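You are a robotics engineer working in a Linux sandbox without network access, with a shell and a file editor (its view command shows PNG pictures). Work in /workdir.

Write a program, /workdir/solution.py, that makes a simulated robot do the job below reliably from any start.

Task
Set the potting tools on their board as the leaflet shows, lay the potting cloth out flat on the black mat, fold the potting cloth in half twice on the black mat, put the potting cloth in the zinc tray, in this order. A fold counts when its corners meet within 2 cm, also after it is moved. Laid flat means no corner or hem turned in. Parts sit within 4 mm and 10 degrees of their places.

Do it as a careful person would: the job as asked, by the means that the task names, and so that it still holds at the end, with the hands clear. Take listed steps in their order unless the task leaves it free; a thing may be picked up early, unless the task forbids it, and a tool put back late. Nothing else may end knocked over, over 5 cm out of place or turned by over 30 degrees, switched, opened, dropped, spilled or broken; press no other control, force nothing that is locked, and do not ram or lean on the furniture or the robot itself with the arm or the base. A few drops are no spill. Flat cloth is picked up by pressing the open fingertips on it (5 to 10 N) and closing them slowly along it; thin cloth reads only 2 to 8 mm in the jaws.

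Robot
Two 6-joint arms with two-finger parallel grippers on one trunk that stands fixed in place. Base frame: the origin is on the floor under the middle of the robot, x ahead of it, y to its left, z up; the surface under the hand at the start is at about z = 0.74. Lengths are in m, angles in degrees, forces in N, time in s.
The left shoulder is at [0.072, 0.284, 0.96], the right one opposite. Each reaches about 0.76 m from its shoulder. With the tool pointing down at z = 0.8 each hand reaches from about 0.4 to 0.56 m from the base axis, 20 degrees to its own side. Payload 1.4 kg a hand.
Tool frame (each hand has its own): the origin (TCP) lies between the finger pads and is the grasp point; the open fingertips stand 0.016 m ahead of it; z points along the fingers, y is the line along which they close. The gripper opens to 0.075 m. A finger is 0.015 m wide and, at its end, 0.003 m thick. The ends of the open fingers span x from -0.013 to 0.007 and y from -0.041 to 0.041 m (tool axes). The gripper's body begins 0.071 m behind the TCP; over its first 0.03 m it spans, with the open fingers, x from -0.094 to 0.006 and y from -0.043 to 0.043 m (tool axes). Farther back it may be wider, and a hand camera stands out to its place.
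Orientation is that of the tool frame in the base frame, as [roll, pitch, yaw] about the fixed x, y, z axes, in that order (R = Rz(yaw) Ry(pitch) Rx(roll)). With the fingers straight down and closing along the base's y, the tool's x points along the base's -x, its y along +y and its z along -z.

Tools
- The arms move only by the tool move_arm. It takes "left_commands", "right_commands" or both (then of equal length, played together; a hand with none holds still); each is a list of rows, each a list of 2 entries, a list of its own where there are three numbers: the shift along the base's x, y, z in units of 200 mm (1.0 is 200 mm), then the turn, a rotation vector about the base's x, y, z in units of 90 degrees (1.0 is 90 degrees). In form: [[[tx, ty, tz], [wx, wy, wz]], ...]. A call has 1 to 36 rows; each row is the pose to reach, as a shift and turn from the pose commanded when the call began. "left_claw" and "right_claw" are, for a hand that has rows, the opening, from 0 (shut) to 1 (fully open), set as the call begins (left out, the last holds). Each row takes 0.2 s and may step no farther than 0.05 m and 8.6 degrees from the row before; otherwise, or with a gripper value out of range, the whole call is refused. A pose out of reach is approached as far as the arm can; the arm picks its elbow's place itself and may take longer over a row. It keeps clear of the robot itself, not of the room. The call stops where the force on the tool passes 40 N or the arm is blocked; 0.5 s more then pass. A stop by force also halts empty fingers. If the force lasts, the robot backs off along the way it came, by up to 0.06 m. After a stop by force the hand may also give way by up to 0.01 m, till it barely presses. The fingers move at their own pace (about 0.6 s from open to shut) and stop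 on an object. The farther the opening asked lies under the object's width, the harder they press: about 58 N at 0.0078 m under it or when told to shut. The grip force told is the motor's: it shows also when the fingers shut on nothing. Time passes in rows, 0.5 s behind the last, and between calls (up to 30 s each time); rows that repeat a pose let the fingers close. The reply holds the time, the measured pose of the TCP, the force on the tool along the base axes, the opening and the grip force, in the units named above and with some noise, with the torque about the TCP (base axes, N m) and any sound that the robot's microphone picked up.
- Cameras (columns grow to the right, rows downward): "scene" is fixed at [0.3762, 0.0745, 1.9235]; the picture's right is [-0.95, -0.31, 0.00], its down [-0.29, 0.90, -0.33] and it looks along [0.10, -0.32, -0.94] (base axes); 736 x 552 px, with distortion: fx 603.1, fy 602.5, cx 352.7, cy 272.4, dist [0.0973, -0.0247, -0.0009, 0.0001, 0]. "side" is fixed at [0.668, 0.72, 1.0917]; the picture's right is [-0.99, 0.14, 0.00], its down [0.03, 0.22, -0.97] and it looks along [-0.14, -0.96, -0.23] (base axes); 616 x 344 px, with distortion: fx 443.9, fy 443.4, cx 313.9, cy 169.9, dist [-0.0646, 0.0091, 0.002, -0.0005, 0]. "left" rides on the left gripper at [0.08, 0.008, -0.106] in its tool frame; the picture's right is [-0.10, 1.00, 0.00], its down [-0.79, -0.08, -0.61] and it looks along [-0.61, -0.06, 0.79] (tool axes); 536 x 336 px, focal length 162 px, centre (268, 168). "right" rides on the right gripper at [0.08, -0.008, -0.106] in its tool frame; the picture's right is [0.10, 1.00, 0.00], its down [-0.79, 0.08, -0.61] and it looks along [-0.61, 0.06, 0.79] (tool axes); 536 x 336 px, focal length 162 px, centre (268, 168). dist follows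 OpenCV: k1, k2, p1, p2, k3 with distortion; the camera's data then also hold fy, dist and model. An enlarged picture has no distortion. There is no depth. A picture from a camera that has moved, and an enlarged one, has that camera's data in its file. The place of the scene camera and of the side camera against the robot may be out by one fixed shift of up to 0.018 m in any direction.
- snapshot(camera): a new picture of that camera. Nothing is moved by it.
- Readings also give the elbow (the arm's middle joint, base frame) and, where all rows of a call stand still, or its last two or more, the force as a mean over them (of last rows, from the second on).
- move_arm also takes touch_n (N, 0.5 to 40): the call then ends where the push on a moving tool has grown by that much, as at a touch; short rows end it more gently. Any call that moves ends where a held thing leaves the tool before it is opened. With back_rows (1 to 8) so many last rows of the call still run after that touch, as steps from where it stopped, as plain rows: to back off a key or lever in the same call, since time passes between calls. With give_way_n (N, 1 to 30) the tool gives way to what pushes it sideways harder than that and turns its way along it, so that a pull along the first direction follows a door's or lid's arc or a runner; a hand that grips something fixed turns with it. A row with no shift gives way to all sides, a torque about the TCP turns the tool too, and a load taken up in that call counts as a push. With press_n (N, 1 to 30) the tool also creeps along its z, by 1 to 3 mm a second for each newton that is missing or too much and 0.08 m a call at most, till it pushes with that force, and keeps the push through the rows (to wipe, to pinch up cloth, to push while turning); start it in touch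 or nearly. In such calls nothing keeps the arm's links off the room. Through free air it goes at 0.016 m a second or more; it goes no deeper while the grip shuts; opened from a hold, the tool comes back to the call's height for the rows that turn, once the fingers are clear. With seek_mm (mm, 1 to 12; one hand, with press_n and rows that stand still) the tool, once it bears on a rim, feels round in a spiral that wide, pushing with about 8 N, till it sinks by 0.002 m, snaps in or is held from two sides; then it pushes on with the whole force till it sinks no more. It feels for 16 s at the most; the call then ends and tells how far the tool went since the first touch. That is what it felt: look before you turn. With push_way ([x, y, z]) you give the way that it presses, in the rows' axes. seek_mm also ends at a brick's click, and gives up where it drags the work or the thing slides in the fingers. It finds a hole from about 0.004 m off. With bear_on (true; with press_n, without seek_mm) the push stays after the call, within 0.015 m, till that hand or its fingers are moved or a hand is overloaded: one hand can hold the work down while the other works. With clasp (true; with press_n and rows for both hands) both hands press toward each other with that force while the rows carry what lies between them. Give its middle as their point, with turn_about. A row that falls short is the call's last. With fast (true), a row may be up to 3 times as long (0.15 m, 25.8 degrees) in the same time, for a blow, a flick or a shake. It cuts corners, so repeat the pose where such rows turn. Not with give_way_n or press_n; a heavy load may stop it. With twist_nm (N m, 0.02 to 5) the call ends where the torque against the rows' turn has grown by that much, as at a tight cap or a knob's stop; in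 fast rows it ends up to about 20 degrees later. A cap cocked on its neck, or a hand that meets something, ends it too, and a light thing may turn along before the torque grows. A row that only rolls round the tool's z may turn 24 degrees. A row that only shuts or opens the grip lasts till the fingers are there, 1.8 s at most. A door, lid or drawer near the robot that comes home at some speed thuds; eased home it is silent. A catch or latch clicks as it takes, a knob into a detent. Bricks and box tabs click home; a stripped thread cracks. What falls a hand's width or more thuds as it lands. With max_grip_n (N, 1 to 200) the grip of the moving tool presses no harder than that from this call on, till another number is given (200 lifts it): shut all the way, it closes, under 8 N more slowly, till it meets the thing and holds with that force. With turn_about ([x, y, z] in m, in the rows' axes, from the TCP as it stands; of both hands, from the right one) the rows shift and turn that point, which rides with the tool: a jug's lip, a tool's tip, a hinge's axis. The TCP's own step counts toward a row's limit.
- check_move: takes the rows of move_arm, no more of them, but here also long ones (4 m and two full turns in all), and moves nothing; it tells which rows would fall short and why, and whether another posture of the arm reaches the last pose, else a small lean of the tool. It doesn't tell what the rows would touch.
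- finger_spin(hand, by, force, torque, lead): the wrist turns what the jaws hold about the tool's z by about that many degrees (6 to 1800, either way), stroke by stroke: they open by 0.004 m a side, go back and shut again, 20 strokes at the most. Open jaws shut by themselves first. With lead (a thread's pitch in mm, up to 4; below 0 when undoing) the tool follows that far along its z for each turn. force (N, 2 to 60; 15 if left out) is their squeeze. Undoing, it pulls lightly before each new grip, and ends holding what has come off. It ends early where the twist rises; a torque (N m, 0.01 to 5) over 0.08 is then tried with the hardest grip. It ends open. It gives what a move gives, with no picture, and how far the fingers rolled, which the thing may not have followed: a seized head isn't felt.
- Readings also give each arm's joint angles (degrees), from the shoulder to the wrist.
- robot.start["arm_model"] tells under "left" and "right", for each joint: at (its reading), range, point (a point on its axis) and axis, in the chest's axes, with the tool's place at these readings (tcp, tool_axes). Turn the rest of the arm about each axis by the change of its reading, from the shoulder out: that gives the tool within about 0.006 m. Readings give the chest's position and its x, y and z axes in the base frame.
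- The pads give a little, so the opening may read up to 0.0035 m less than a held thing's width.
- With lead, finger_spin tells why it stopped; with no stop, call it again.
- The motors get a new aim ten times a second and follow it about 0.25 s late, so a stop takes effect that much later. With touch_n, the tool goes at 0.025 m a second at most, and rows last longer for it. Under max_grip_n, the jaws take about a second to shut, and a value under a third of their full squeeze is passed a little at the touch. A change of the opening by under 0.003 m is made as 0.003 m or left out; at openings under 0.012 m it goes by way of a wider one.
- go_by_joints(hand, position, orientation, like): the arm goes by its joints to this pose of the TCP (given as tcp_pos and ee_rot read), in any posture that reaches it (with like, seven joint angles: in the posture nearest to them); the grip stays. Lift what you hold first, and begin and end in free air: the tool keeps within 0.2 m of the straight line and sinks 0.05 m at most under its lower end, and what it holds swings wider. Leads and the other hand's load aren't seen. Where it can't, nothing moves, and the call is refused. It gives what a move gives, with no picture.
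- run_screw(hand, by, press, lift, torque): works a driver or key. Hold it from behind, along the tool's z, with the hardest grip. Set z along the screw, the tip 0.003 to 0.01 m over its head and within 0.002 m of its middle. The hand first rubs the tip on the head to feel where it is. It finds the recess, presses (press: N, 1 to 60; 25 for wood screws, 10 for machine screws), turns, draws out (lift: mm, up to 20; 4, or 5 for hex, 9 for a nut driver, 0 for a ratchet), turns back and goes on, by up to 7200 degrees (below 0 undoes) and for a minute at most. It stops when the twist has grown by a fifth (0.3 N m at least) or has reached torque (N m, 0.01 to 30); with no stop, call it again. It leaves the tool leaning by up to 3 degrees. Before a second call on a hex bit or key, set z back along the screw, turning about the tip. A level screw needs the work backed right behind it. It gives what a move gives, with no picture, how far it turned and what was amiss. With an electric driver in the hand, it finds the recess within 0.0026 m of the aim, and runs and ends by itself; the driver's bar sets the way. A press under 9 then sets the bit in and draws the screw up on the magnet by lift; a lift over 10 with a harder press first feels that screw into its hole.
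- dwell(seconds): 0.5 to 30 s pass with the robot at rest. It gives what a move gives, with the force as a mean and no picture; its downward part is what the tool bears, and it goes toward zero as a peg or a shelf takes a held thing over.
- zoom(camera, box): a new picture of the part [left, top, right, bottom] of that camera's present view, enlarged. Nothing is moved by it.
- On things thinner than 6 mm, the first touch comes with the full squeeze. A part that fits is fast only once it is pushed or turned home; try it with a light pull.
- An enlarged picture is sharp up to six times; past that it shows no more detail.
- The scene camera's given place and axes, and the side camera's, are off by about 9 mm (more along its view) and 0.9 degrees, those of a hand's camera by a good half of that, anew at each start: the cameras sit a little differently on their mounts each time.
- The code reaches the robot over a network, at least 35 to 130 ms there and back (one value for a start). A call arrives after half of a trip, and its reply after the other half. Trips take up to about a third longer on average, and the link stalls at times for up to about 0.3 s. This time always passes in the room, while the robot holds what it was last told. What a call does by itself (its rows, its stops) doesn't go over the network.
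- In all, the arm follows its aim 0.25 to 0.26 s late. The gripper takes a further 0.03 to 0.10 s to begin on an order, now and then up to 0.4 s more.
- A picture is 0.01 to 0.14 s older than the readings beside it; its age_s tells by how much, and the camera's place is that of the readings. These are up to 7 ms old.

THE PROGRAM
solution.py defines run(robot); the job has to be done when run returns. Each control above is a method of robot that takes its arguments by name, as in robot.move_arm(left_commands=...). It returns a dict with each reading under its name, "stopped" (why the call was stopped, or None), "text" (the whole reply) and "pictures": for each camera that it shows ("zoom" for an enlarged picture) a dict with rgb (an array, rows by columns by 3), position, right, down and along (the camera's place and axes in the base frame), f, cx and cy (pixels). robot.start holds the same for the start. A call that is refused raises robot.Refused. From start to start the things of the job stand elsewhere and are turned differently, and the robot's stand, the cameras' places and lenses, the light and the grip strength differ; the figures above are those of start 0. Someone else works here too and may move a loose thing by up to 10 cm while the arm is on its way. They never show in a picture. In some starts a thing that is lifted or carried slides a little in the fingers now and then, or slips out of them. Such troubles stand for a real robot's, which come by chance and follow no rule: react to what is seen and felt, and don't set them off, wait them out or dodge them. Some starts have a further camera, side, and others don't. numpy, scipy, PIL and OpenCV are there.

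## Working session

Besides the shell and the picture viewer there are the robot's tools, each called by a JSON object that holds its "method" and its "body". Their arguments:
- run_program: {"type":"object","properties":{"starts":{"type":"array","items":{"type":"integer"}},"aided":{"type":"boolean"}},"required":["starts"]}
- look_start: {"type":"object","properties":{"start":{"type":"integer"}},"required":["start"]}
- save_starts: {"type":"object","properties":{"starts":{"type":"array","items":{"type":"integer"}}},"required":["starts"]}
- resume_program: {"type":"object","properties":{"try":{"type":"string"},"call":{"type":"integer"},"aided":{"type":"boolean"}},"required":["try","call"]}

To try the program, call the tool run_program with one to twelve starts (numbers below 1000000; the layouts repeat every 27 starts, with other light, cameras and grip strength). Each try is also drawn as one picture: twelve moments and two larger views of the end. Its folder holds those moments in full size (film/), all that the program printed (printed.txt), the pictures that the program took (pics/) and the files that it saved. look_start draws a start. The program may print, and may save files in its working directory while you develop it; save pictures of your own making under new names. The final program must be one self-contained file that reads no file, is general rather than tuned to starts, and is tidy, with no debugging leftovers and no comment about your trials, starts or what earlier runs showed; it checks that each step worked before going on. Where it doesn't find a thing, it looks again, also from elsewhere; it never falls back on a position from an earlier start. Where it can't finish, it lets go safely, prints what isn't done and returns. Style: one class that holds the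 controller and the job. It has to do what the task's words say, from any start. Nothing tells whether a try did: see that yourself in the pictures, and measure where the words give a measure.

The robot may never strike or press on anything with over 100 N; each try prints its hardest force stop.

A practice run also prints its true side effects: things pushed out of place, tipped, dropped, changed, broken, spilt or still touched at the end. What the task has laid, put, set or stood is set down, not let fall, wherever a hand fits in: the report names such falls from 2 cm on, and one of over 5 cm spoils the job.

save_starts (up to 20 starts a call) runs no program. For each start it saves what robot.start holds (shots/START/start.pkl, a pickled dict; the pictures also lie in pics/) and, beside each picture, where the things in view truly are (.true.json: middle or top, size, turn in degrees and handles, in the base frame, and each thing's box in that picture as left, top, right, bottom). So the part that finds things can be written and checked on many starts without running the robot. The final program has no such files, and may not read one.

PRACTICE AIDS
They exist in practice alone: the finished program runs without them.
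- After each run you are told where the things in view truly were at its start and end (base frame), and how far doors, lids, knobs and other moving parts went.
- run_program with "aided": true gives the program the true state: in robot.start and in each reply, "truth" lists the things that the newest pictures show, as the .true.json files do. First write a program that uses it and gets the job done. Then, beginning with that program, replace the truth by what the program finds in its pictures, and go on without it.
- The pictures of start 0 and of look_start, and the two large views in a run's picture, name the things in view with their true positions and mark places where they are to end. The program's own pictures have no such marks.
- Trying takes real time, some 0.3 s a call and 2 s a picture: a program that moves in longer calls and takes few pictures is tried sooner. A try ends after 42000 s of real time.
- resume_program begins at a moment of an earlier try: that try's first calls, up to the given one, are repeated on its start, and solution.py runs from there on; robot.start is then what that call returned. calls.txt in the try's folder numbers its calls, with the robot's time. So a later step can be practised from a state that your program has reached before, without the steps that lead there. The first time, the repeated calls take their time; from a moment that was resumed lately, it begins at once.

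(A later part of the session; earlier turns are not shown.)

View /workdir/tmp/m.png

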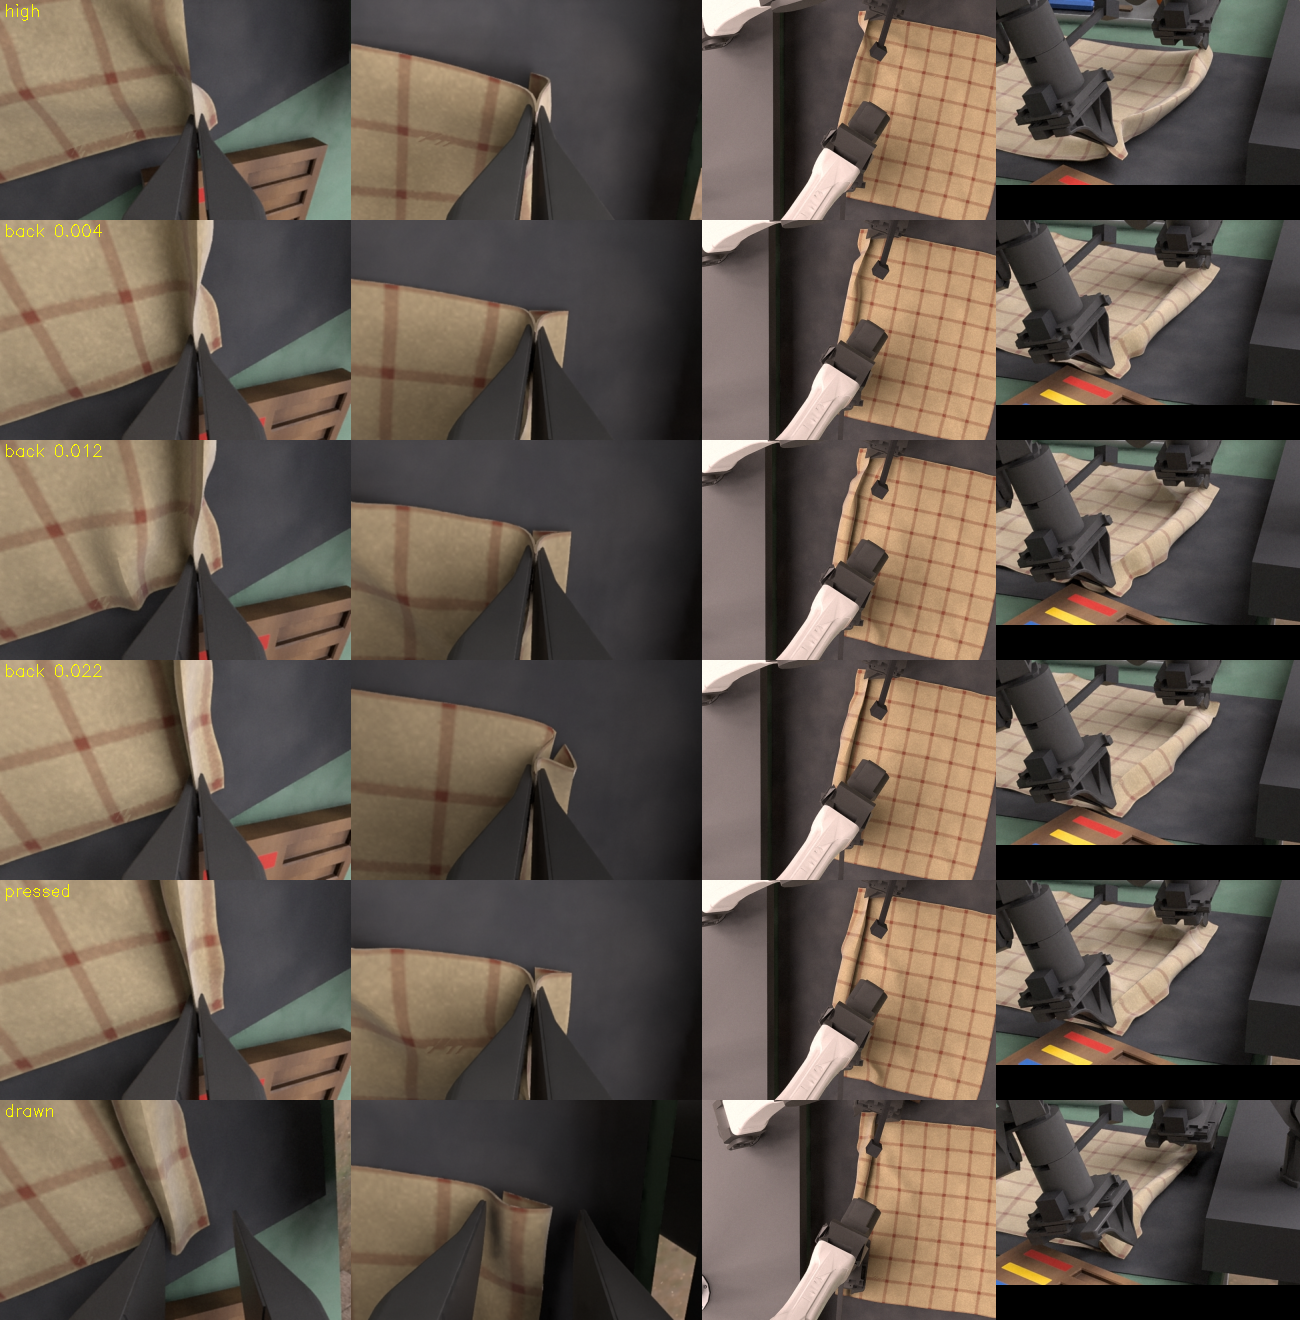

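```bash
cd /workdir
cat > exp/r2.py <<'EOF'
def run(robot):
    j=restore_from(robot,'/workdir/runs/055_start24/ck_62.pkl');guarded(body,j);times(j)
def pics(j,label,a,b):
    ims=[]
    for name in('scene','side'):
        c=camera_of(j.robot.snapshot(camera=name)['pictures'][name]) if name=='side' else j.scene
        r=j.picture(name,box_round(c,np.vstack([box_corners(p,.05) for p in (a,b)]) if name=='side' else box_corners(j.mat[:3,3]+[.04,0,0],[.27,.23,0]),0)).rgb;s=300/r.shape[0];ims.append(cv2.resize(r,None,fx=s,fy=s,interpolation=cv2.INTER_AREA))
    im=np.hstack(ims)[:,:740];frame(np.pad(im,((0,0),(0,740-im.shape[1]),(0,0))),label);log(label,tshort(j),np.round(true_corners(j)[:,:2]*1e3).astype(int).tolist())
def body(j):
    j.picture('scene');way=direction(np.radians(170))
    held={h:NS(pose=pose(hand_axes(heading(way)+s*math.pi/2,0)),inward=heading(-way)) for h in HANDS for s in [max((1,-1),key=lambda s:hand_axes(heading(way)+s*math.pi/2,0)[:,1]@j.where(h)[:3,1])]}
    j.lay_down([NS(cost=0,way=way,side=-1,ends={'left':np.array([.287,.333]),'right':np.array([.228,.001])})],.32,held)
    a,b=j.tip('left'),j.tip('right');j.put_down();v=j.cloth_in_sight();s=squareness(v);pics(j,'laid',a,b)
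    far=s.corners[np.argsort(s.corners@way)[:2]].mean(0)+.03*way
    for k in range(4):
        log(j.draw_cloth(far,-.04*way,gap=.06));far=far-.04*way;pics(j,'pull %d'%k,a,b)
    v=j.cloth_in_sight();dev_smooth(j,v,squareness(v),0)
EOF
./mk.sh clib ilib plib r2; cat > fg.py <<'EOF'
import sys,glob,numpy as np
from PIL import Image
d=sys.argv[1];n=int(sys.argv[2]);ims=[np.array(Image.open(f)) for f in sorted(glob.glob(d+'/f_*.png'))]
H=max(i.shape[0] for i in ims);W=max(i.shape[1] for i in ims);ims=[np.pad(i,((0,H-i.shape[0]),(0,W-i.shape[1]),(0,0))) for i in ims];ims+=[0*ims[0]]*(-len(ims)%n)
Image.fromarray(np.vstack([np.hstack(ims[k:k+n]) for k in range(0,len(ims),n)])).save('tmp/m.png')
EOF
```

```text
(no output)
```

{"method": "resume_program", "body": {"try": "055_start24", "call": 178, "aided": true}}

```text
start 24: the program ran to its end; ended at 328 s after 27 calls; force stops 0; side effects: none; picture: runs/057_start24/film.png
truly, at the start (base frame, m): tool board middle [0.358, 0.545, 0.751], turned -22.0 degrees; red mini spade middle [0.493, -0.239, 0.753], turned -174.0 degrees; yellow mini rake middle [0.51, -0.4, 0.754], turned -174.0 degrees; blue mini brush middle [0.49, -0.185, 0.753], turned -174.0 degrees; purple mini dibber middle [0.505, -0.347, 0.753], turned -174.0 degrees; white mini fork middle [0.498, -0.293, 0.753], turned -174.0 degrees; squeeze bottle middle [0.365, -0.269, 0.807], turned 96.0 degrees; air blower middle [0.358, -0.195, 0.8], turned 96.0 degrees; sealed powder tub middle [0.372, -0.343, 0.767], turned 96.0 degrees; twine spool middle [0.38, -0.416, 0.769], turned 96.0 degrees; potting cloth middle [0.471, 0.133, 0.773], its own corners [[0.371, 0.185, 0.749], [0.467, 0.125, 0.743], [0.583, 0.063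, 0.743], [0.389, 0.17, 0.781]], 16% lying open; black mat top [0.386, 0.15, 0.742], turned -90.0 degrees; kit tray top [0.453, -0.297, 0.744], turned 96.0 degrees; zinc tray middle [0.453, -0.297, 0.748], turned 96.0 degrees
truly, at the end (base frame, m): tool board middle [0.366, 0.559, 0.751], turned -23.0 degrees; red mini spade middle [0.493, -0.239, 0.753], turned -174.0 degrees; yellow mini rake middle [0.51, -0.4, 0.754], turned -174.0 degrees; blue mini brush middle [0.49, -0.185, 0.753], turned -174.0 degrees; purple mini dibber middle [0.505, -0.347, 0.753], turned -174.0 degrees; white mini fork middle [0.498, -0.293, 0.753], turned -174.0 degrees; squeeze bottle middle [0.365, -0.269, 0.807], turned 96.0 degrees; air blower middle [0.358, -0.195, 0.8], turned 96.0 degrees; sealed powder tub middle [0.372, -0.343, 0.767], turned 96.0 degrees; twine spool middle [0.38, -0.416, 0.769], turned 96.0 degrees; potting cloth middle [0.381, 0.135, 0.745], its own corners [[0.258, 0.333, 0.749], [0.589, 0.29, 0.743], [0.519, -0.081, 0.743], [0.246, -0.035, 0.743]], 86% lying open; black mat top [0.386, 0.15, 0.742], turned -90.0 degrees; kit tray top [0.453, -0.297, 0.744], turned 96.0 degrees
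```

```bash
cd /workdir; grep -v "board share\|tray moved" runs/057_start24/dev.txt | cut -c1-220; python fg.py runs/057_start24 2
```

```text
   lay way 170 cost 0.00 9.2 drag 0.07 len 0.32 [array([0.287, 0.333]), array([0.228, 0.001])]
laid open 0.86 tshort [8, 42, -2, 99] z [7, 1, 1, 1] [[258, 333], [589, 290], [519, -81], [246, -35]]
False
pull 0 open 0.86 tshort [8, 42, -2, 99] z [7, 1, 1, 1] [[258, 333], [589, 290], [519, -81], [246, -35]]
False
pull 1 open 0.86 tshort [8, 42, -2, 99] z [7, 1, 1, 1] [[258, 333], [589, 290], [519, -81], [246, -35]]
False
pull 2 open 0.86 tshort [8, 42, -2, 99] z [7, 1, 1, 1] [[258, 333], [589, 290], [519, -81], [246, -35]]
False
pull 3 open 0.86 tshort [8, 42, -2, 99] z [7, 1, 1, 1] [[258, 333], [589, 290], [519, -81], [246, -35]]
SMOOTH 000_smooth share 0.864 flaw 62 astray 0 [5, 3, 3, 12] [5, 0, 4, 6] [62, -2, 42, -2] [35, 33] open 0.86 tshort [8, 42, -2, 99] z [7, 1, 1, 1] t 324
real {'snapshot': 4, 'go_by_joints': 5, 'move_arm': 30, 'zoom': 5} cpu 3
```

View /workdir/tmp/m.png

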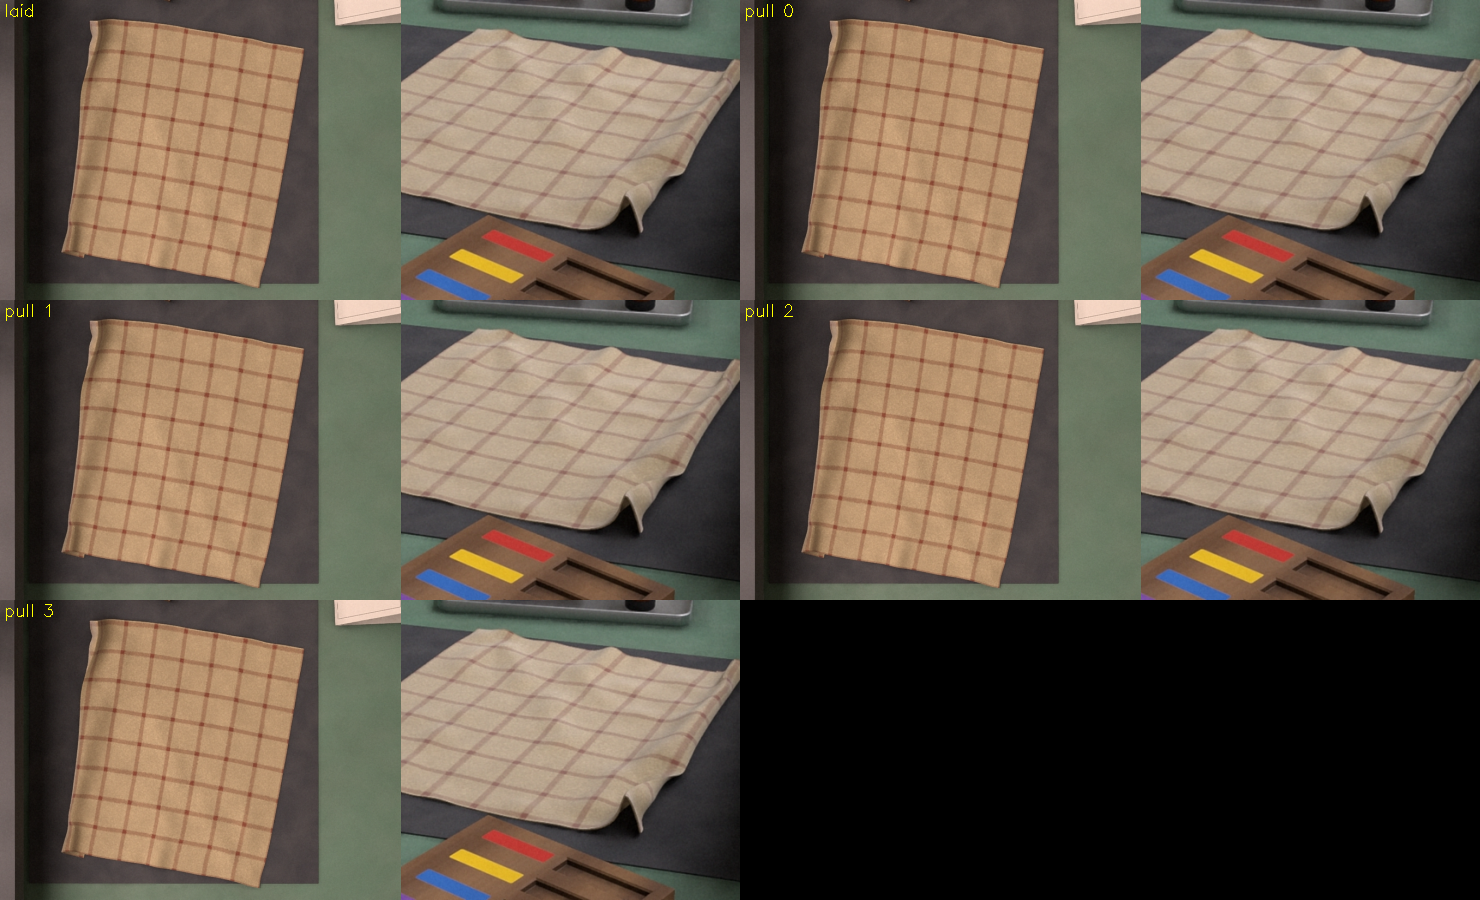

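```bash
cd /workdir && sed -i 's/j.aim_lost=dict.fromkeys(HANDS,True);return j$/j.aim_lost=dict.fromkeys(HANDS,True);j.heap=[];return j/' exp/plib.py && ./mk.sh clib ilib plib r2
```

```text
(no output)
```

{"method": "resume_program", "body": {"try": "055_start24", "call": 178, "aided": true}}

```text
start 24: the program ran to its end; ended at 387 s after 66 calls; force stops 0; side effects: none; picture: runs/058_start24/film.png
truly, at the start (base frame, m): tool board middle [0.358, 0.545, 0.751], turned -22.0 degrees; red mini spade middle [0.493, -0.239, 0.753], turned -174.0 degrees; yellow mini rake middle [0.51, -0.4, 0.754], turned -174.0 degrees; blue mini brush middle [0.49, -0.185, 0.753], turned -174.0 degrees; purple mini dibber middle [0.505, -0.347, 0.753], turned -174.0 degrees; white mini fork middle [0.498, -0.293, 0.753], turned -174.0 degrees; squeeze bottle middle [0.365, -0.269, 0.807], turned 96.0 degrees; air blower middle [0.358, -0.195, 0.8], turned 96.0 degrees; sealed powder tub middle [0.372, -0.343, 0.767], turned 96.0 degrees; twine spool middle [0.38, -0.416, 0.769], turned 96.0 degrees; potting cloth middle [0.471, 0.133, 0.773], its own corners [[0.371, 0.185, 0.749], [0.467, 0.125, 0.743], [0.583, 0.063, 0.743], [0.389, 0.17, 0.781]], 16% lying open; black mat top [0.386, 0.15, 0.742], turned -90.0 degrees; kit tray top [0.453, -0.297, 0.744], turned 96.0 degrees; zinc tray middle [0.453, -0.297, 0.748], turned 96.0 degrees
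truly, at the end (base frame, m): tool board middle [0.366, 0.559, 0.751], turned -23.0 degrees; red mini spade middle [0.493, -0.239, 0.753], turned -174.0 degrees; yellow mini rake middle [0.51, -0.4, 0.754], turned -174.0 degrees; blue mini brush middle [0.49, -0.185, 0.753], turned -174.0 degrees; purple mini dibber middle [0.505, -0.347, 0.753], turned -174.0 degrees; white mini fork middle [0.498, -0.293, 0.753], turned -174.0 degrees; squeeze bottle middle [0.365, -0.269, 0.807], turned 96.0 degrees; air blower middle [0.358, -0.195, 0.8], turned 96.0 degrees; sealed powder tub middle [0.372, -0.343, 0.767], turned 96.0 degrees; twine spool middle [0.38, -0.416, 0.769], turned 96.0 degrees; potting cloth middle [0.539, 0.085, 0.743], its own corners [[0.391, 0.293, 0.743], [0.755, 0.233, 0.741], [0.681, -0.137, 0.741], [0.318, -0.056, 0.743]], 98% lying open; black mat top [0.386, 0.15, 0.742], turned -90.0 degrees; kit tray top [0.453, -0.297, 0.744], turned 96.0 degrees
```

```bash
cd /workdir; grep -v "board share\|tray moved" runs/058_start24/dev.txt | cut -c1-220; python fg.py runs/058_start24 2
```

```text
   lay way 170 cost 0.00 9.2 drag 0.07 len 0.32 [array([0.287, 0.333]), array([0.228, 0.001])]
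laid open 0.86 tshort [10, 37, -1, 99] z [5, 1, 1, 1] [[253, 332], [589, 289], [519, -81], [246, -34]]
   stroke left [39. -7.  0.] 0 [[-1, 1, 3], [-1, 2, 2], [45, -8, 2]]
True
pull 0 open 0.93 tshort [15, 5, -2, 55] z [1, -1, -1, 1] [[266, 329], [634, 279], [563, -92], [248, -32]]
   stroke left [39. -7.  0.] 0 [[0, -2, 4], [0, -2, 3], [39, -15, 3]]
True
pull 1 open 0.96 tshort [23, 5, -1, 16] z [1, -1, -1, 2] [[308, 321], [674, 261], [599, -108], [248, -27]]
   stroke left [39. -7.  0.] 0 [[1, -1, 5], [0, -1, 3], [46, -10, 1]]
True
pull 2 open 0.99 tshort [18, 7, -1, 6] z [1, -1, -1, 1] [[346, 306], [711, 252], [644, -119], [281, -46]]
   stroke left [39. -7.  0.] 0 [[0, -3, 4], [0, -4, 2], [43, -17, 2]]
True
pull 3 open 0.98 tshort [19, 7, -1, 4] z [1, -1, -1, 1] [[391, 293], [755, 233], [681, -137], [318, -56]]
SMOOTH 000_smooth share 0.975 flaw 17 astray 0 [3, 2, 10, 2] [5, 3, 1, 4] [7, 0, 4, 17] [6, 14] open 0.98 tshort [19, 7, -1, 4] z [1, -1, -1, 1] t 387
real {'snapshot': 4, 'go_by_joints': 12, 'move_arm': 68, 'zoom': 6, 'move_armP': 23} cpu 3
```

View /workdir/tmp/m.png

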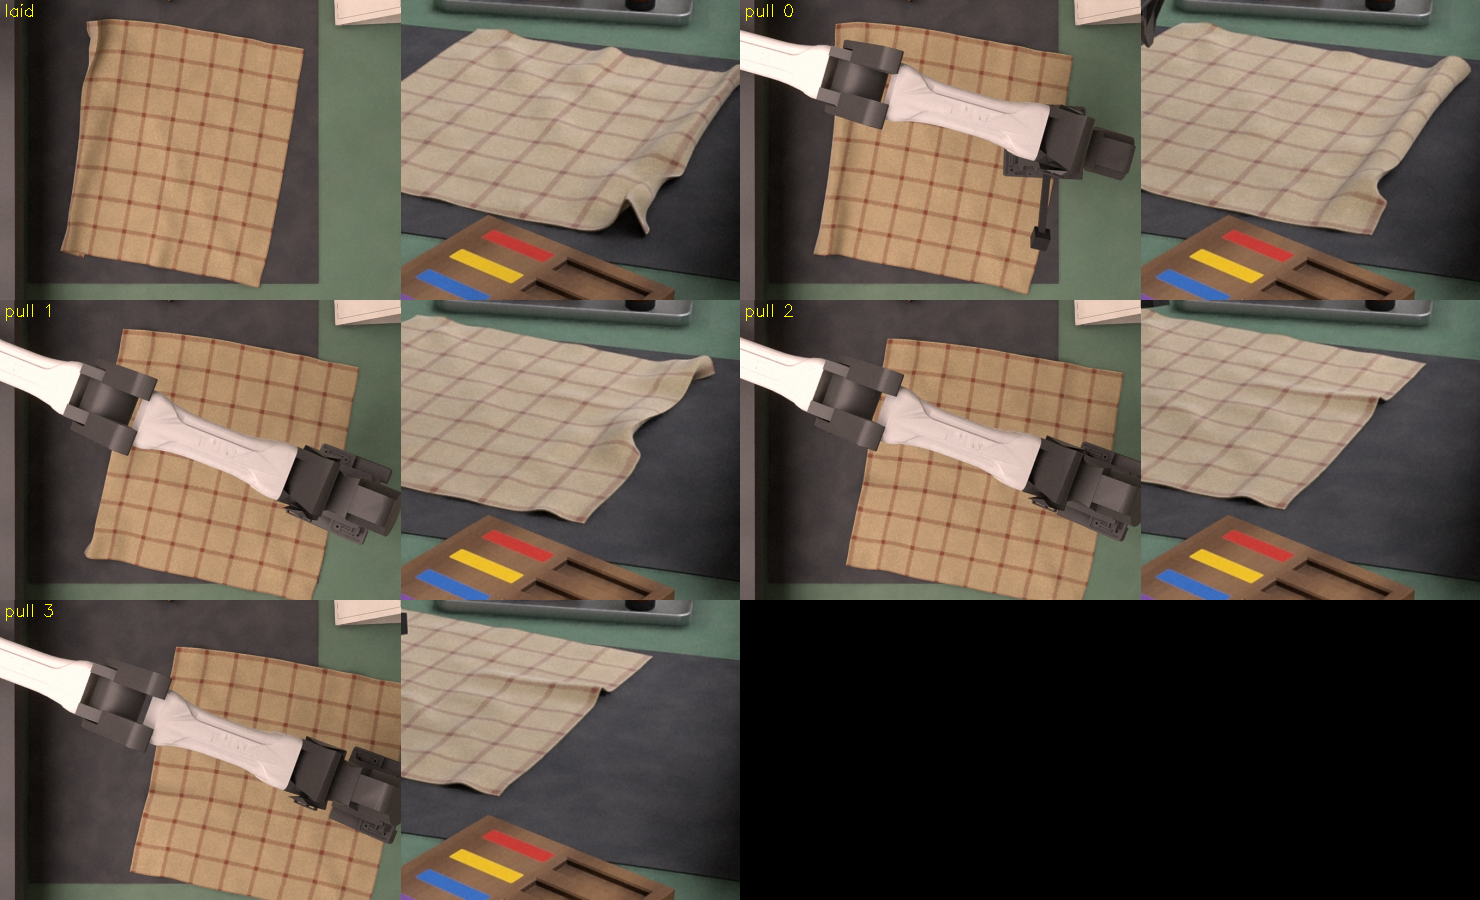

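```bash
cd /workdir
cat vl.py; cat > t90.py <<'EOF'
from vl import *
import glob,pickle
rows=[]
for f in sorted(glob.glob('runs/05[045]_start*/v_*_smooth.pkl')+glob.glob('runs/05[045]_start*/v_*_round.pkl')+glob.glob('runs/045_start*/v_*_smooth.pkl')+glob.glob('runs/045_start*/v_*_round.pkl')):
    d=pickle.load(open(f,'rb'))
    if not d['truth'] or d['truth']['lies_open']<.66: continue
    v=vload(f);v=v[0] if isinstance(v,tuple) else v
    s=squareness(v);sp=edge_spots(v);C=np.array(d['truth']['own_corners'])[:,:2]+d['mat'][:2,3]-np.array(d['tmat']['top'][:2])
    rows.append(NS(f=f,s=s,sp=sp,C=C,share=v.share,corners=v.corners,outline=v.outline))
pickle.dump(rows,open('tmp/sq.pkl','wb'));print(len(rows))
EOF
time python t90.py
```

```text
# montage of new-format v_ files: vv.py cols size files...
exec(open('dev.py').read())
import sys,pickle
from PIL import Image
def vload(f):
    d=pickle.load(open(f,'rb'));rgb=cv2.imdecode(d['rgb'],1);n=rgb.shape[0]
    unk=np.unpackbits(d['unk'])[:n*n].reshape(n,n)>0
    V=cloth_view(d['origin'],d['tones'].astype(np.float32),unk,d['origin']+n*PLAN_STEP/2)
    if V is None: V=NS(origin=d['origin'],share=0)
    V.rgb=rgb;V.d=d;V.tones=d['tones'].astype(np.float32);V.off=d['mat'][:2,3]-np.array(d['tmat']['top'][:2]) if d['tmat'] else np.zeros(2)
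    V.C=np.array(d['truth']['own_corners']) if d['truth'] else None
    return V
def job(ck):
    d=pickle.load(open(ck,'rb'));j=PottingJob.__new__(PottingJob);vars(j).update(d);j.reading={}
    for h in HANDS:
        T=tool_pose(h,PARKED);j.reading.update({h+'_tcp_pos':T[:3,3].tolist(),h+'_ee_rot':Rotation.from_matrix(T[:3,:3]).as_euler('xyz',degrees=True).tolist(),h+'_finger_gap':.06})
    return j
def log(*a): print(*a)
629
real	0m28.553s
user	0m53.619s
sys	0m2.032s
```

```bash
cd /workdir && cat > t91.py <<'EOF'
from vl import *
from scipy.optimize import linear_sum_assignment as lsa
rows=pickle.load(open('tmp/sq.pkl','rb'));out=[]
for r in rows:
    s=r.s;k=int(s.short.argmax())
    if s.short[k]<.018 or max(s.short[k-1],s.short[k-3])>.03 or s.missing.max()>.03: continue
    C=r.C[lsa(np.linalg.norm(s.corners[:,None]-r.C,axis=2))[1]];o=[]
    for i in((k-1)%4,(k+1)%4):
        a,b=s.corners[i],s.corners[(i+1)%4];u=unit(b-a);tuck=[(C[m%4]-a)@across(u)*1e3 for m in(i,i+1)]
        al,inw=(r.sp.edge-a)@u,(r.sp.edge-a)@across(u);m=(abs(inw)<.02)&(al>.03)&(al<norm(b-a)-.03)
        own=[max([c.own for c in r.corners if norm(c.tip-p)<.02]+[0]) for p in(a,b)]
        al,inw=(r.outline-a)@u,(r.outline-a)@across(u);mm=(abs(inw)<.025)&(al>.015)&(al<norm(b-a)-.015)
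        wav=np.std(inw[mm]-np.polyval(np.polyfit(al[mm],inw[mm],3),al[mm]))*1e3
        o.append((tuck,r.sp.hem[m].mean(),own,wav))
    out.append((r.f,s.short[k],s.short[k-2],o))
import random;random.seed(0)
print(len(out))
for f,a,b,o in sorted(random.sample(out,45),key=lambda x:x[0]):
    print(f[5:8],f[14:22],'%3d %3d'%(a*1e3,b*1e3),' || '.join('tuck %3d %3d hem %.2f own %.1f %.1f wav %.1f'%(*t,h,*w,v) for t,h,w,v in o))
pickle.dump(out,open('tmp/sq2.pkl','wb'))
EOF
python t91.py
```

```text
169
045 10/v_011 119  22 tuck  -5  22 hem 0.07 own 0.0 0.0 wav 5.0 || tuck  24   0 hem 1.00 own 0.0 1.0 wav 0.8
045 10/v_026  47   6 tuck   4  -2 hem 1.00 own 1.0 1.0 wav 0.5 || tuck   4   0 hem 1.00 own 1.0 0.9 wav 0.5
045 18/v_094  61  31 tuck   7   9 hem 0.83 own 0.0 0.6 wav 3.0 || tuck   2   6 hem 1.00 own 0.9 1.0 wav 0.4
045 18/v_099  46  33 tuck  10  19 hem 0.75 own 0.0 1.0 wav 3.1 || tuck   1   5 hem 1.00 own 1.0 1.0 wav 0.5
045 18/v_102  44  26 tuck   8  26 hem 0.61 own 0.1 1.0 wav 3.4 || tuck   2   5 hem 1.00 own 0.9 1.0 wav 0.5
045 18/v_107  44  21 tuck  11  25 hem 0.60 own 0.0 1.0 wav 3.2 || tuck   3   7 hem 1.00 own 0.8 1.0 wav 0.4
045 18/v_120  65  46 tuck   1  -4 hem 0.99 own 1.0 0.9 wav 1.0 || tuck -10   3 hem 0.50 own 0.0 0.0 wav 5.9
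045 18/v_121  58  47 tuck   0  -3 hem 0.99 own 1.0 0.9 wav 0.8 || tuck   8   4 hem 0.75 own 1.0 0.0 wav 5.1
045 18/v_127  46  44 tuck -10   0 hem 0.64 own 0.0 0.0 wav 5.1 || tuck   0  -2 hem 1.00 own 1.0 1.0 wav 0.7
045 18/v_260  35   2 tuck   0  21 hem 0.53 own 1.0 0.4 wav 3.5 || tuck   0  27 hem 0.96 own 1.0 0.0 wav 1.5
045 18/v_269  50  -4 tuck  -2   4 hem 0.59 own 1.0 0.1 wav 3.5 || tuck  10  30 hem 0.89 own 0.4 0.0 wav 2.5
045 18/v_282  28   0 tuck   0  26 hem 0.94 own 1.0 0.0 wav 2.2 || tuck  30   0 hem 0.70 own 0.0 1.0 wav 0.9
045 19/v_017  21   1 tuck   2  -1 hem 1.00 own 0.9 0.7 wav 0.6 || tuck   8   1 hem 1.00 own 1.0 1.0 wav 0.7
045 19/v_026  25   8 tuck   9   2 hem 0.97 own 1.0 0.5 wav 1.4 || tuck   1  -2 hem 1.00 own 1.0 1.0 wav 1.1
045 29/v_007  43   3 tuck   5  25 hem 0.26 own 0.0 0.4 wav 3.3 || tuck   4   8 hem 1.00 own 1.0 0.2 wav 0.5
045 29/v_009  68  -2 tuck   0  18 hem 0.68 own 1.0 0.0 wav 2.7 || tuck  -1  13 hem 0.98 own 0.8 0.0 wav 1.1
045 29/v_036  97  41 tuck  71  21 hem 0.76 own 0.0 0.0 wav 1.7 || tuck  13   3 hem 0.94 own 0.0 0.7 wav 0.9
045 29/v_052  96  40 tuck  22   1 hem 0.91 own 0.0 1.0 wav 1.3 || tuck  24 -24 hem 0.11 own 0.0 0.0 wav 4.0
045 29/v_054  75  27 tuck  -5  33 hem 0.32 own 0.0 0.1 wav 6.0 || tuck -14   1 hem 0.63 own 0.0 1.0 wav 5.0
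045 29/v_055  46  25 tuck  -9  18 hem 0.64 own 0.0 0.0 wav 4.9 || tuck  15   0 hem 1.00 own 0.5 1.0 wav 0.7
045 29/v_134  47   9 tuck   6  25 hem 0.94 own 1.0 0.0 wav 1.5 || tuck -28   6 hem 0.00 own 0.9 0.1 wav 0.3
045 29/v_143  23  -6 tuck  21   6 hem 0.95 own 0.0 0.0 wav 2.1 || tuck  11   0 hem 1.00 own 0.1 1.0 wav 0.3
045 31/v_006  30  24 tuck  16   2 hem 0.59 own 0.3 0.0 wav 1.3 || tuck   0  12 hem 1.00 own 1.0 0.6 wav 1.0
045 31/v_007  38  -7 tuck  14 -20 hem 0.70 own 0.5 0.0 wav 1.8 || tuck   8  -1 hem 0.99 own 1.0 1.0 wav 0.6
045 31/v_031  29  -1 tuck   3  15 hem 0.98 own 0.9 0.3 wav 0.6 || tuck   0  11 hem 0.99 own 1.0 0.5 wav 0.7
055 17/v_005  86  46 tuck  16  21 hem 0.34 own 0.3 0.0 wav 3.6 || tuck   4  -2 hem 1.00 own 1.0 1.0 wav 0.3
055 17/v_009  57  42 tuck   4  11 hem 0.99 own 1.0 0.3 wav 0.7 || tuck  36  33 hem 0.94 own 0.2 1.0 wav 0.4
055 17/v_010  53  37 tuck   5  13 hem 0.99 own 1.0 0.2 wav 0.6 || tuck  38  34 hem 1.00 own 1.0 1.0 wav 0.3
055 17/v_014  57  44 tuck   5  14 hem 1.00 own 1.0 0.1 wav 0.6 || tuck  31  30 hem 0.96 own 0.9 0.9 wav 0.5
055 17/v_018  53  40 tuck   5  13 hem 0.99 own 1.0 0.1 wav 0.6 || tuck  39  33 hem 0.98 own 1.0 1.0 wav 0.4
055 17/v_021  29  -2 tuck   7  -7 hem 0.24 own 0.7 0.0 wav 7.3 || tuck   2  -3 hem 1.00 own 1.0 1.0 wav 0.3
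055 18/v_007  78  67 tuck  49  53 hem 0.45 own 0.0 0.1 wav 1.2 || tuck  18   3 hem 1.00 own 0.4 0.7 wav 0.3
055 18/v_013  62  44 tuck  33   4 hem 0.70 own 0.6 0.4 wav 1.1 || tuck  -2   4 hem 1.00 own 1.0 1.0 wav 0.9
055 18/v_015  51  30 tuck  -3   3 hem 1.00 own 1.0 1.0 wav 0.7 || tuck  38   9 hem 0.67 own 1.0 0.3 wav 1.2
055 18/v_017  39  38 tuck  -2   3 hem 1.00 own 1.0 1.0 wav 0.8 || tuck  37   0 hem 0.71 own 0.7 0.0 wav 1.3
055 21/v_007  35  31 tuck -19   0 hem 0.30 own 0.0 0.0 wav 4.7 || tuck   3  -1 hem 1.00 own 1.0 1.0 wav 0.5
055 21/v_008  44  28 tuck   2  -1 hem 1.00 own 1.0 1.0 wav 0.5 || tuck -22   5 hem 0.37 own 0.0 0.0 wav 3.6
055 21/v_011  40  27 tuck   3   0 hem 1.00 own 1.0 1.0 wav 0.4 || tuck -23   7 hem 0.01 own 0.0 0.0 wav 2.8
055 21/v_014  39  20 tuck   3   0 hem 1.00 own 1.0 1.0 wav 0.4 || tuck -25  17 hem 0.02 own 0.0 0.4 wav 2.1
055 21/v_021  44  38 tuck -14  -4 hem 0.70 own 0.0 0.0 wav 3.9 || tuck   1   0 hem 1.00 own 1.0 1.0 wav 0.4
055 21/v_025  44  36 tuck   1   1 hem 1.00 own 1.0 1.0 wav 0.5 || tuck -15  36 hem 0.80 own 0.0 1.0 wav 1.9
055 21/v_027  88  28 tuck -11  36 hem 0.78 own 0.2 1.0 wav 2.1 || tuck   2   1 hem 1.00 own 1.0 1.0 wav 0.3
055 24/v_006  38  33 tuck   1  41 hem 0.65 own 0.0 1.0 wav 1.4 || tuck   0   0 hem 1.00 own 1.0 1.0 wav 0.3
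055 24/v_011  38  10 tuck -10  36 hem 0.12 own 0.0 1.0 wav 1.7 || tuck   0   1 hem 1.00 own 1.0 1.0 wav 0.3
055 24/v_016 137  90 tuck  21  23 hem 0.06 own 0.4 0.2 wav 0.3 || tuck  89  37 hem 0.61 own 0.0 0.2 wav 2.1
```

```bash
cd /workdir && python t85.py 5 300 runs/055_start21/v_005* runs/055_start21/v_007* runs/055_start21/v_011* runs/055_start21/v_016* runs/055_start21/v_019* runs/055_start24/v_006* runs/055_start24/v_011* runs/055_start17/v_020* runs/055_start17/v_024* runs/055_start18/v_005* runs/055_start18/v_006* runs/055_start18/v_007* runs/055_start18/v_008* runs/055_start24/v_015* runs/055_start24/v_017*
```

```text
(no output)
```

View /workdir/tmp/m.png

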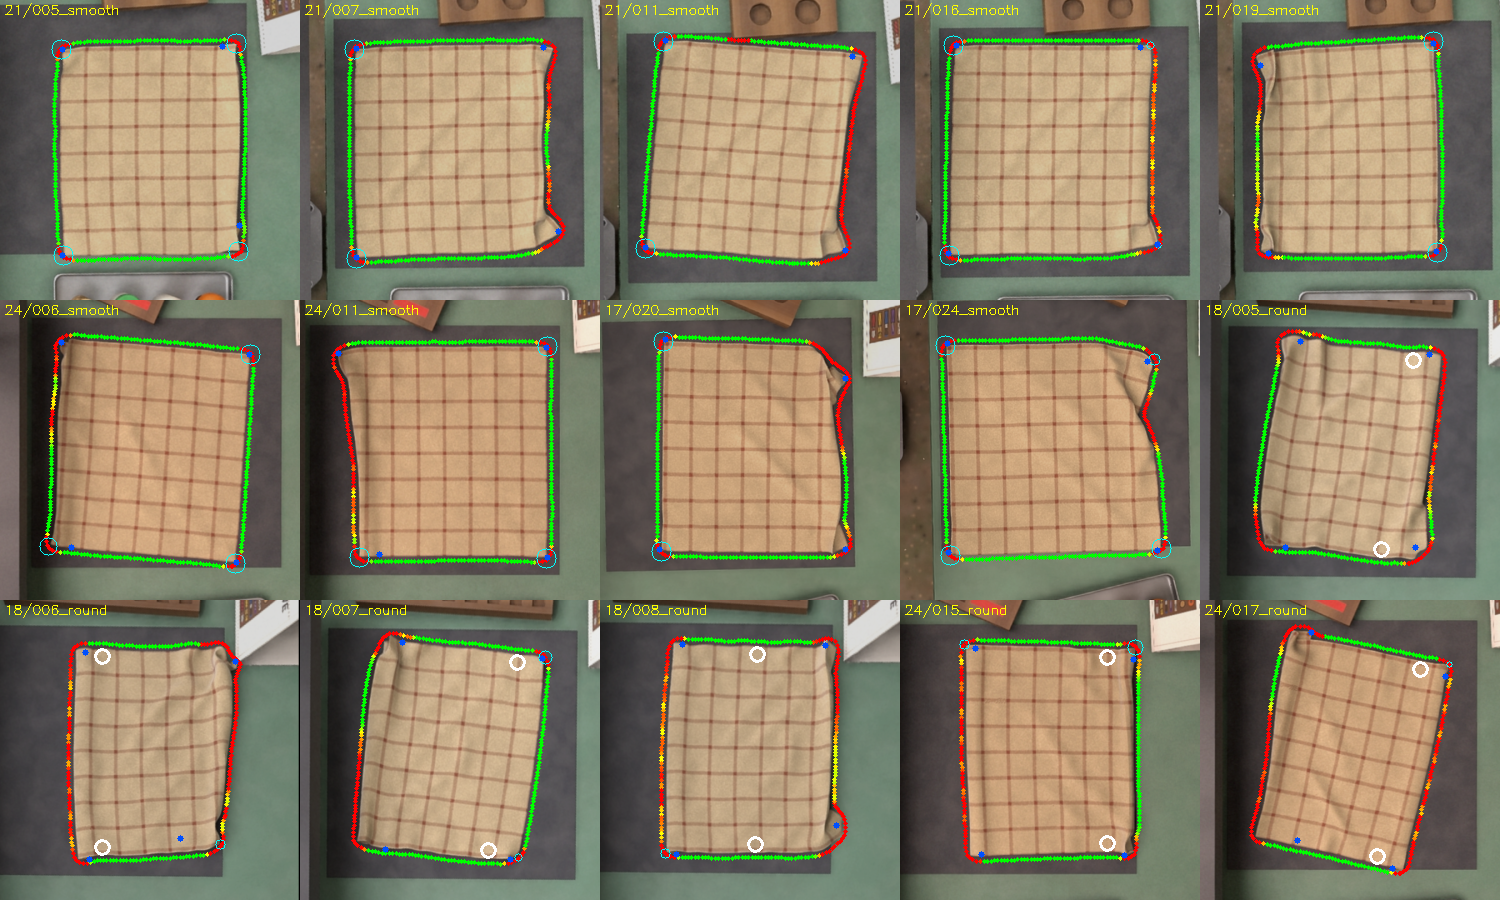

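```bash
cd /workdir && cat > t92.py <<'EOF'
from vl import *
import re,glob
from scipy.optimize import linear_sum_assignment as lsa
for d in sys.argv[1:]:
    lay=None;cd=[]
    for l in open(d+'/dev.txt'):
        if 'corner dist' in l: cd.append(min(eval(l[l.index('['):])))
        if 'stretch' in l: st=float(l.split()[4])
        if 'flip' in l: fl=l.split()[1:3]
        if ' lay way' in l: w=l.split();lay=(float(w[2]),w[7],w[9])
        m=re.match(r'(ROUND|SMOOTH) (\S+)',l)
        if m:
            if lay and .32<st<.39:
                v=vload(d+'/v_%s.pkl'%m[2]);s=squareness(v);sp=edge_spots(v);C=v.C[:,:2]+v.off;C=C[lsa(np.linalg.norm(s.corners[:,None]-C,axis=2))[1]]
                i=int(np.argmin((s.corners+np.roll(s.corners,-1,0))@direction(np.radians(lay[0]))));a,b=s.corners[i],s.corners[(i+1)%4];u=unit(b-a)
                al,inw=(sp.edge-a)@u,(sp.edge-a)@across(u);mm=(abs(inw)<.02)&(al>.03)&(al<norm(b-a)-.03)
                print(d[-2:],m[2],lay,'flip' if float(fl[0])*int(fl[1])<0 else '    ','pinch',cd[-2:],'share %.2f'%v.share,'trail hem %.2f'%sp.hem[mm].mean(),'tuck',[int((C[k%4]-a)@across(u)*1e3) for k in(i,i+1)],'short',np.round(np.roll(s.short,-i)*1e3).astype(int))
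            lay=None;cd=[];st=0
EOF
python t92.py runs/055_start*
```

```text
17 005_round (1.0, '0.07', '0.33')      pinch [51, 45] share 0.82 trail hem 1.00 tuck [4, -2] short [-3 47 23 87]
17 006_smooth (-179.0, '0.07', '0.32')      pinch [50, 55] share 0.84 trail hem 1.00 tuck [6, 12] short [ 1 46 -1 73]
17 019_round (-179.0, '0.07', '0.32')      pinch [25, 22] share 0.76 trail hem 0.86 tuck [5, 39] short [ 3 94 -8 84]
17 020_smooth (1.0, '0.07', '0.32')      pinch [47, 53] share 0.85 trail hem 1.00 tuck [3, -2] short [-4 47  3 69]Traceback (most recent call last):
  File "/workdir/t92.py", line 8, in <module>
    if 'stretch' in l: st=float(l.split()[4])
                          ~~~~~^^^^^^^^^^^^^^
ValueError: could not convert string to float: 'approached'
```

```bash
cd /workdir && sed -i "s/if 'stretch' in l/if l.startswith('   stretch')/" t92.py && python t92.py runs/055_start{18,21,24}; cat > t93.py <<'EOF'
from ch2 import *
import copy
def trial(rest,path):
    c=Hand(2,.34)
    for k,r in rest.items(): c.rest[:,15-k]=r
    c.mv(0,t=1.5);off=(c.X[:,-1,0]-c.X[:,-5,0])*1e3
    for (x0,_),(x,z) in zip([(0,0)]+path,path): c.mv(x-x0,z,v=.15)
    return off,' '.join('T' if x[-1,0]>x[:,0].min()+.003 else '.' for x in c.X)
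L=.3055
P={'now35':[(.015,.30),(.07,.28),(.34,.035),(.385,.03)],'now70':[(.015,.30),(.105,.28),(.375,.035),(.42,.03)],
   'arc':[(0,.312),(.12,.285),(.22,.22),(.34,.035),(.36,.03)],'arc2':[(0,.312),(.18,.285),(.28,.2),(.34,.035),(.36,.03)],'arc3':[(0,.315),(.28,.28),(.30,.2),(.34,.035),(.36,.03)]}
for rest in({},{2:.5},{2:.96},{1:.5},{1:.96},{1:.5,2:.96}):
    print(rest,np.round(trial(rest,[])[0]),' | '.join(k+' '+trial(rest,p)[1] for k,p in P.items()))
EOF
python t93.py
```

```text
18 004_round (-1.0, '0.035', '0.32')      pinch [54, 53] share 0.79 trail hem 0.05 tuck [20, 24] short [ 4 69  9 86]
18 005_round (169.0, '0.07', '0.32')      pinch [35, 37] share 0.78 trail hem 0.26 tuck [7, 21] short [ 5 92 -2 75]
18 006_round (-1.0, '0.035', '0.32')      pinch [33, 76] share 0.72 trail hem 0.11 tuck [19, 27] short [ -3 110  25  84]
18 007_round (169.0, '0.07', '0.32')      pinch [36, 36] share 0.80 trail hem 1.00 tuck [18, 3] short [ 3 68  1 79]
18 008_round (-1.0, '0.035', '0.32')      pinch [52, 47] share 0.79 trail hem 0.23 tuck [21, 20] short [-2 79  6 84]
18 009_round (-1.0, '0.035', '0.32')      pinch [125, 146] share 0.50 trail hem 0.73 tuck [-2, 1] short [-13 192   7 189]
18 013_smooth (179.0, '0.07', '0.33')      pinch [56, 28] share 0.85 trail hem 1.00 tuck [-2, 4] short [ 5 45 -4 63]
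21 001_round (-180.0, '0.07', '0.32')      pinch [64, 29] share 0.47 trail hem 0.69 tuck [11, 2] short [ 47  42  29 243]
21 004_round (-180.0, '0.07', '0.32')      pinch [43, 59] share 0.62 trail hem 1.00 tuck [2, 4] short [  3 162  -7 136]
21 005_smooth (0.0, '0.07', '0.32')      pinch [43, 53] share 0.86 trail hem 1.00 tuck [2, 0] short [ 6 60  2 61]
21 019_smooth (-180.0, '0.07', '0.32')      pinch [52, 56] share 0.84 trail hem 1.00 tuck [1, 1] short [-4 69 10 60]
21 028_round (0.0, '0.07', '0.32')      pinch [59, 87] share 0.76 trail hem 1.00 tuck [2, -5] short [  6 139  -5  54]
21 029_smooth (-180.0, '0.07', '0.32')      pinch [54, 59] share 0.84 trail hem 1.00 tuck [1, 0] short [-3 71  5 57]
24 002_round (0.0, '0.035', '0.32')      pinch [57, 61] share 0.76 trail hem 0.98 tuck [51, 0] short [ 31  22   4 122]
24 003_smooth (170.0, '0.07', '0.32')      pinch [39, 53] share 0.86 trail hem 1.00 tuck [0, 0] short [-5 39  2 72]
24 015_round (0.0, '0.035', '0.32')      pinch [55, 54] share 0.80 trail hem 0.08 tuck [19, 20] short [-7 79  8 69]
24 016_round (0.0, '0.035', '0.32')      pinch [46, 38] share 0.69 trail hem 0.06 tuck [21, 23] short [ -5 137   9  91]
24 017_round (170.0, '0.07', '0.32')      pinch [33, 33] share 0.76 trail hem 0.10 tuck [19, 4] short [ -1  76   4 108]
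24 018_round (0.0, '0.035', '0.32')      pinch [36, 40] share 0.76 trail hem 0.27 tuck [20, 22] short [-4 94  2 97]
24 019_round (170.0, '0.07', '0.32')      pinch [36, 36] share 0.75 trail hem 0.11 tuck [21, 22] short [  1  89  -2 104]
{} [-0. -0. -0. -0. -0. -0.] now35 . . . . . . | now70 . . . . . . | arc . . . . . . | arc2 . . . . . . | arc3 . . . . . .
{2: 0.5} [0. 0. 1. 1. 2. 2.] now35 . . . . . . | now70 . . . . . . | arc . . . . . . | arc2 . . . . . . | arc3 . . . . . .
{2: 0.96} [1. 1. 2. 2. 4. 4.] now35 . . . . . . | now70 . . . . . . | arc . . . . . . | arc2 . . . . . . | arc3 . . . . . .
{1: 0.5} [1. 1. 2. 2. 3. 3.] now35 . . . . . . | now70 . . . . . . | arc . . . . . . | arc2 . . . . . . | arc3 . . . . . .
{1: 0.96} [2. 2. 3. 3. 5. 5.] now35 . . . . . . | now70 . . . . . . | arc . . . . . . | arc2 . . . . . . | arc3 . . . . . .
{1: 0.5, 2: 0.96} [2. 2. 4. 4. 6. 6.] now35 . . . . . . | now70 . . . . . . | arc . . . . . . | arc2 . . . . . . | arc3 . . . . . .
```

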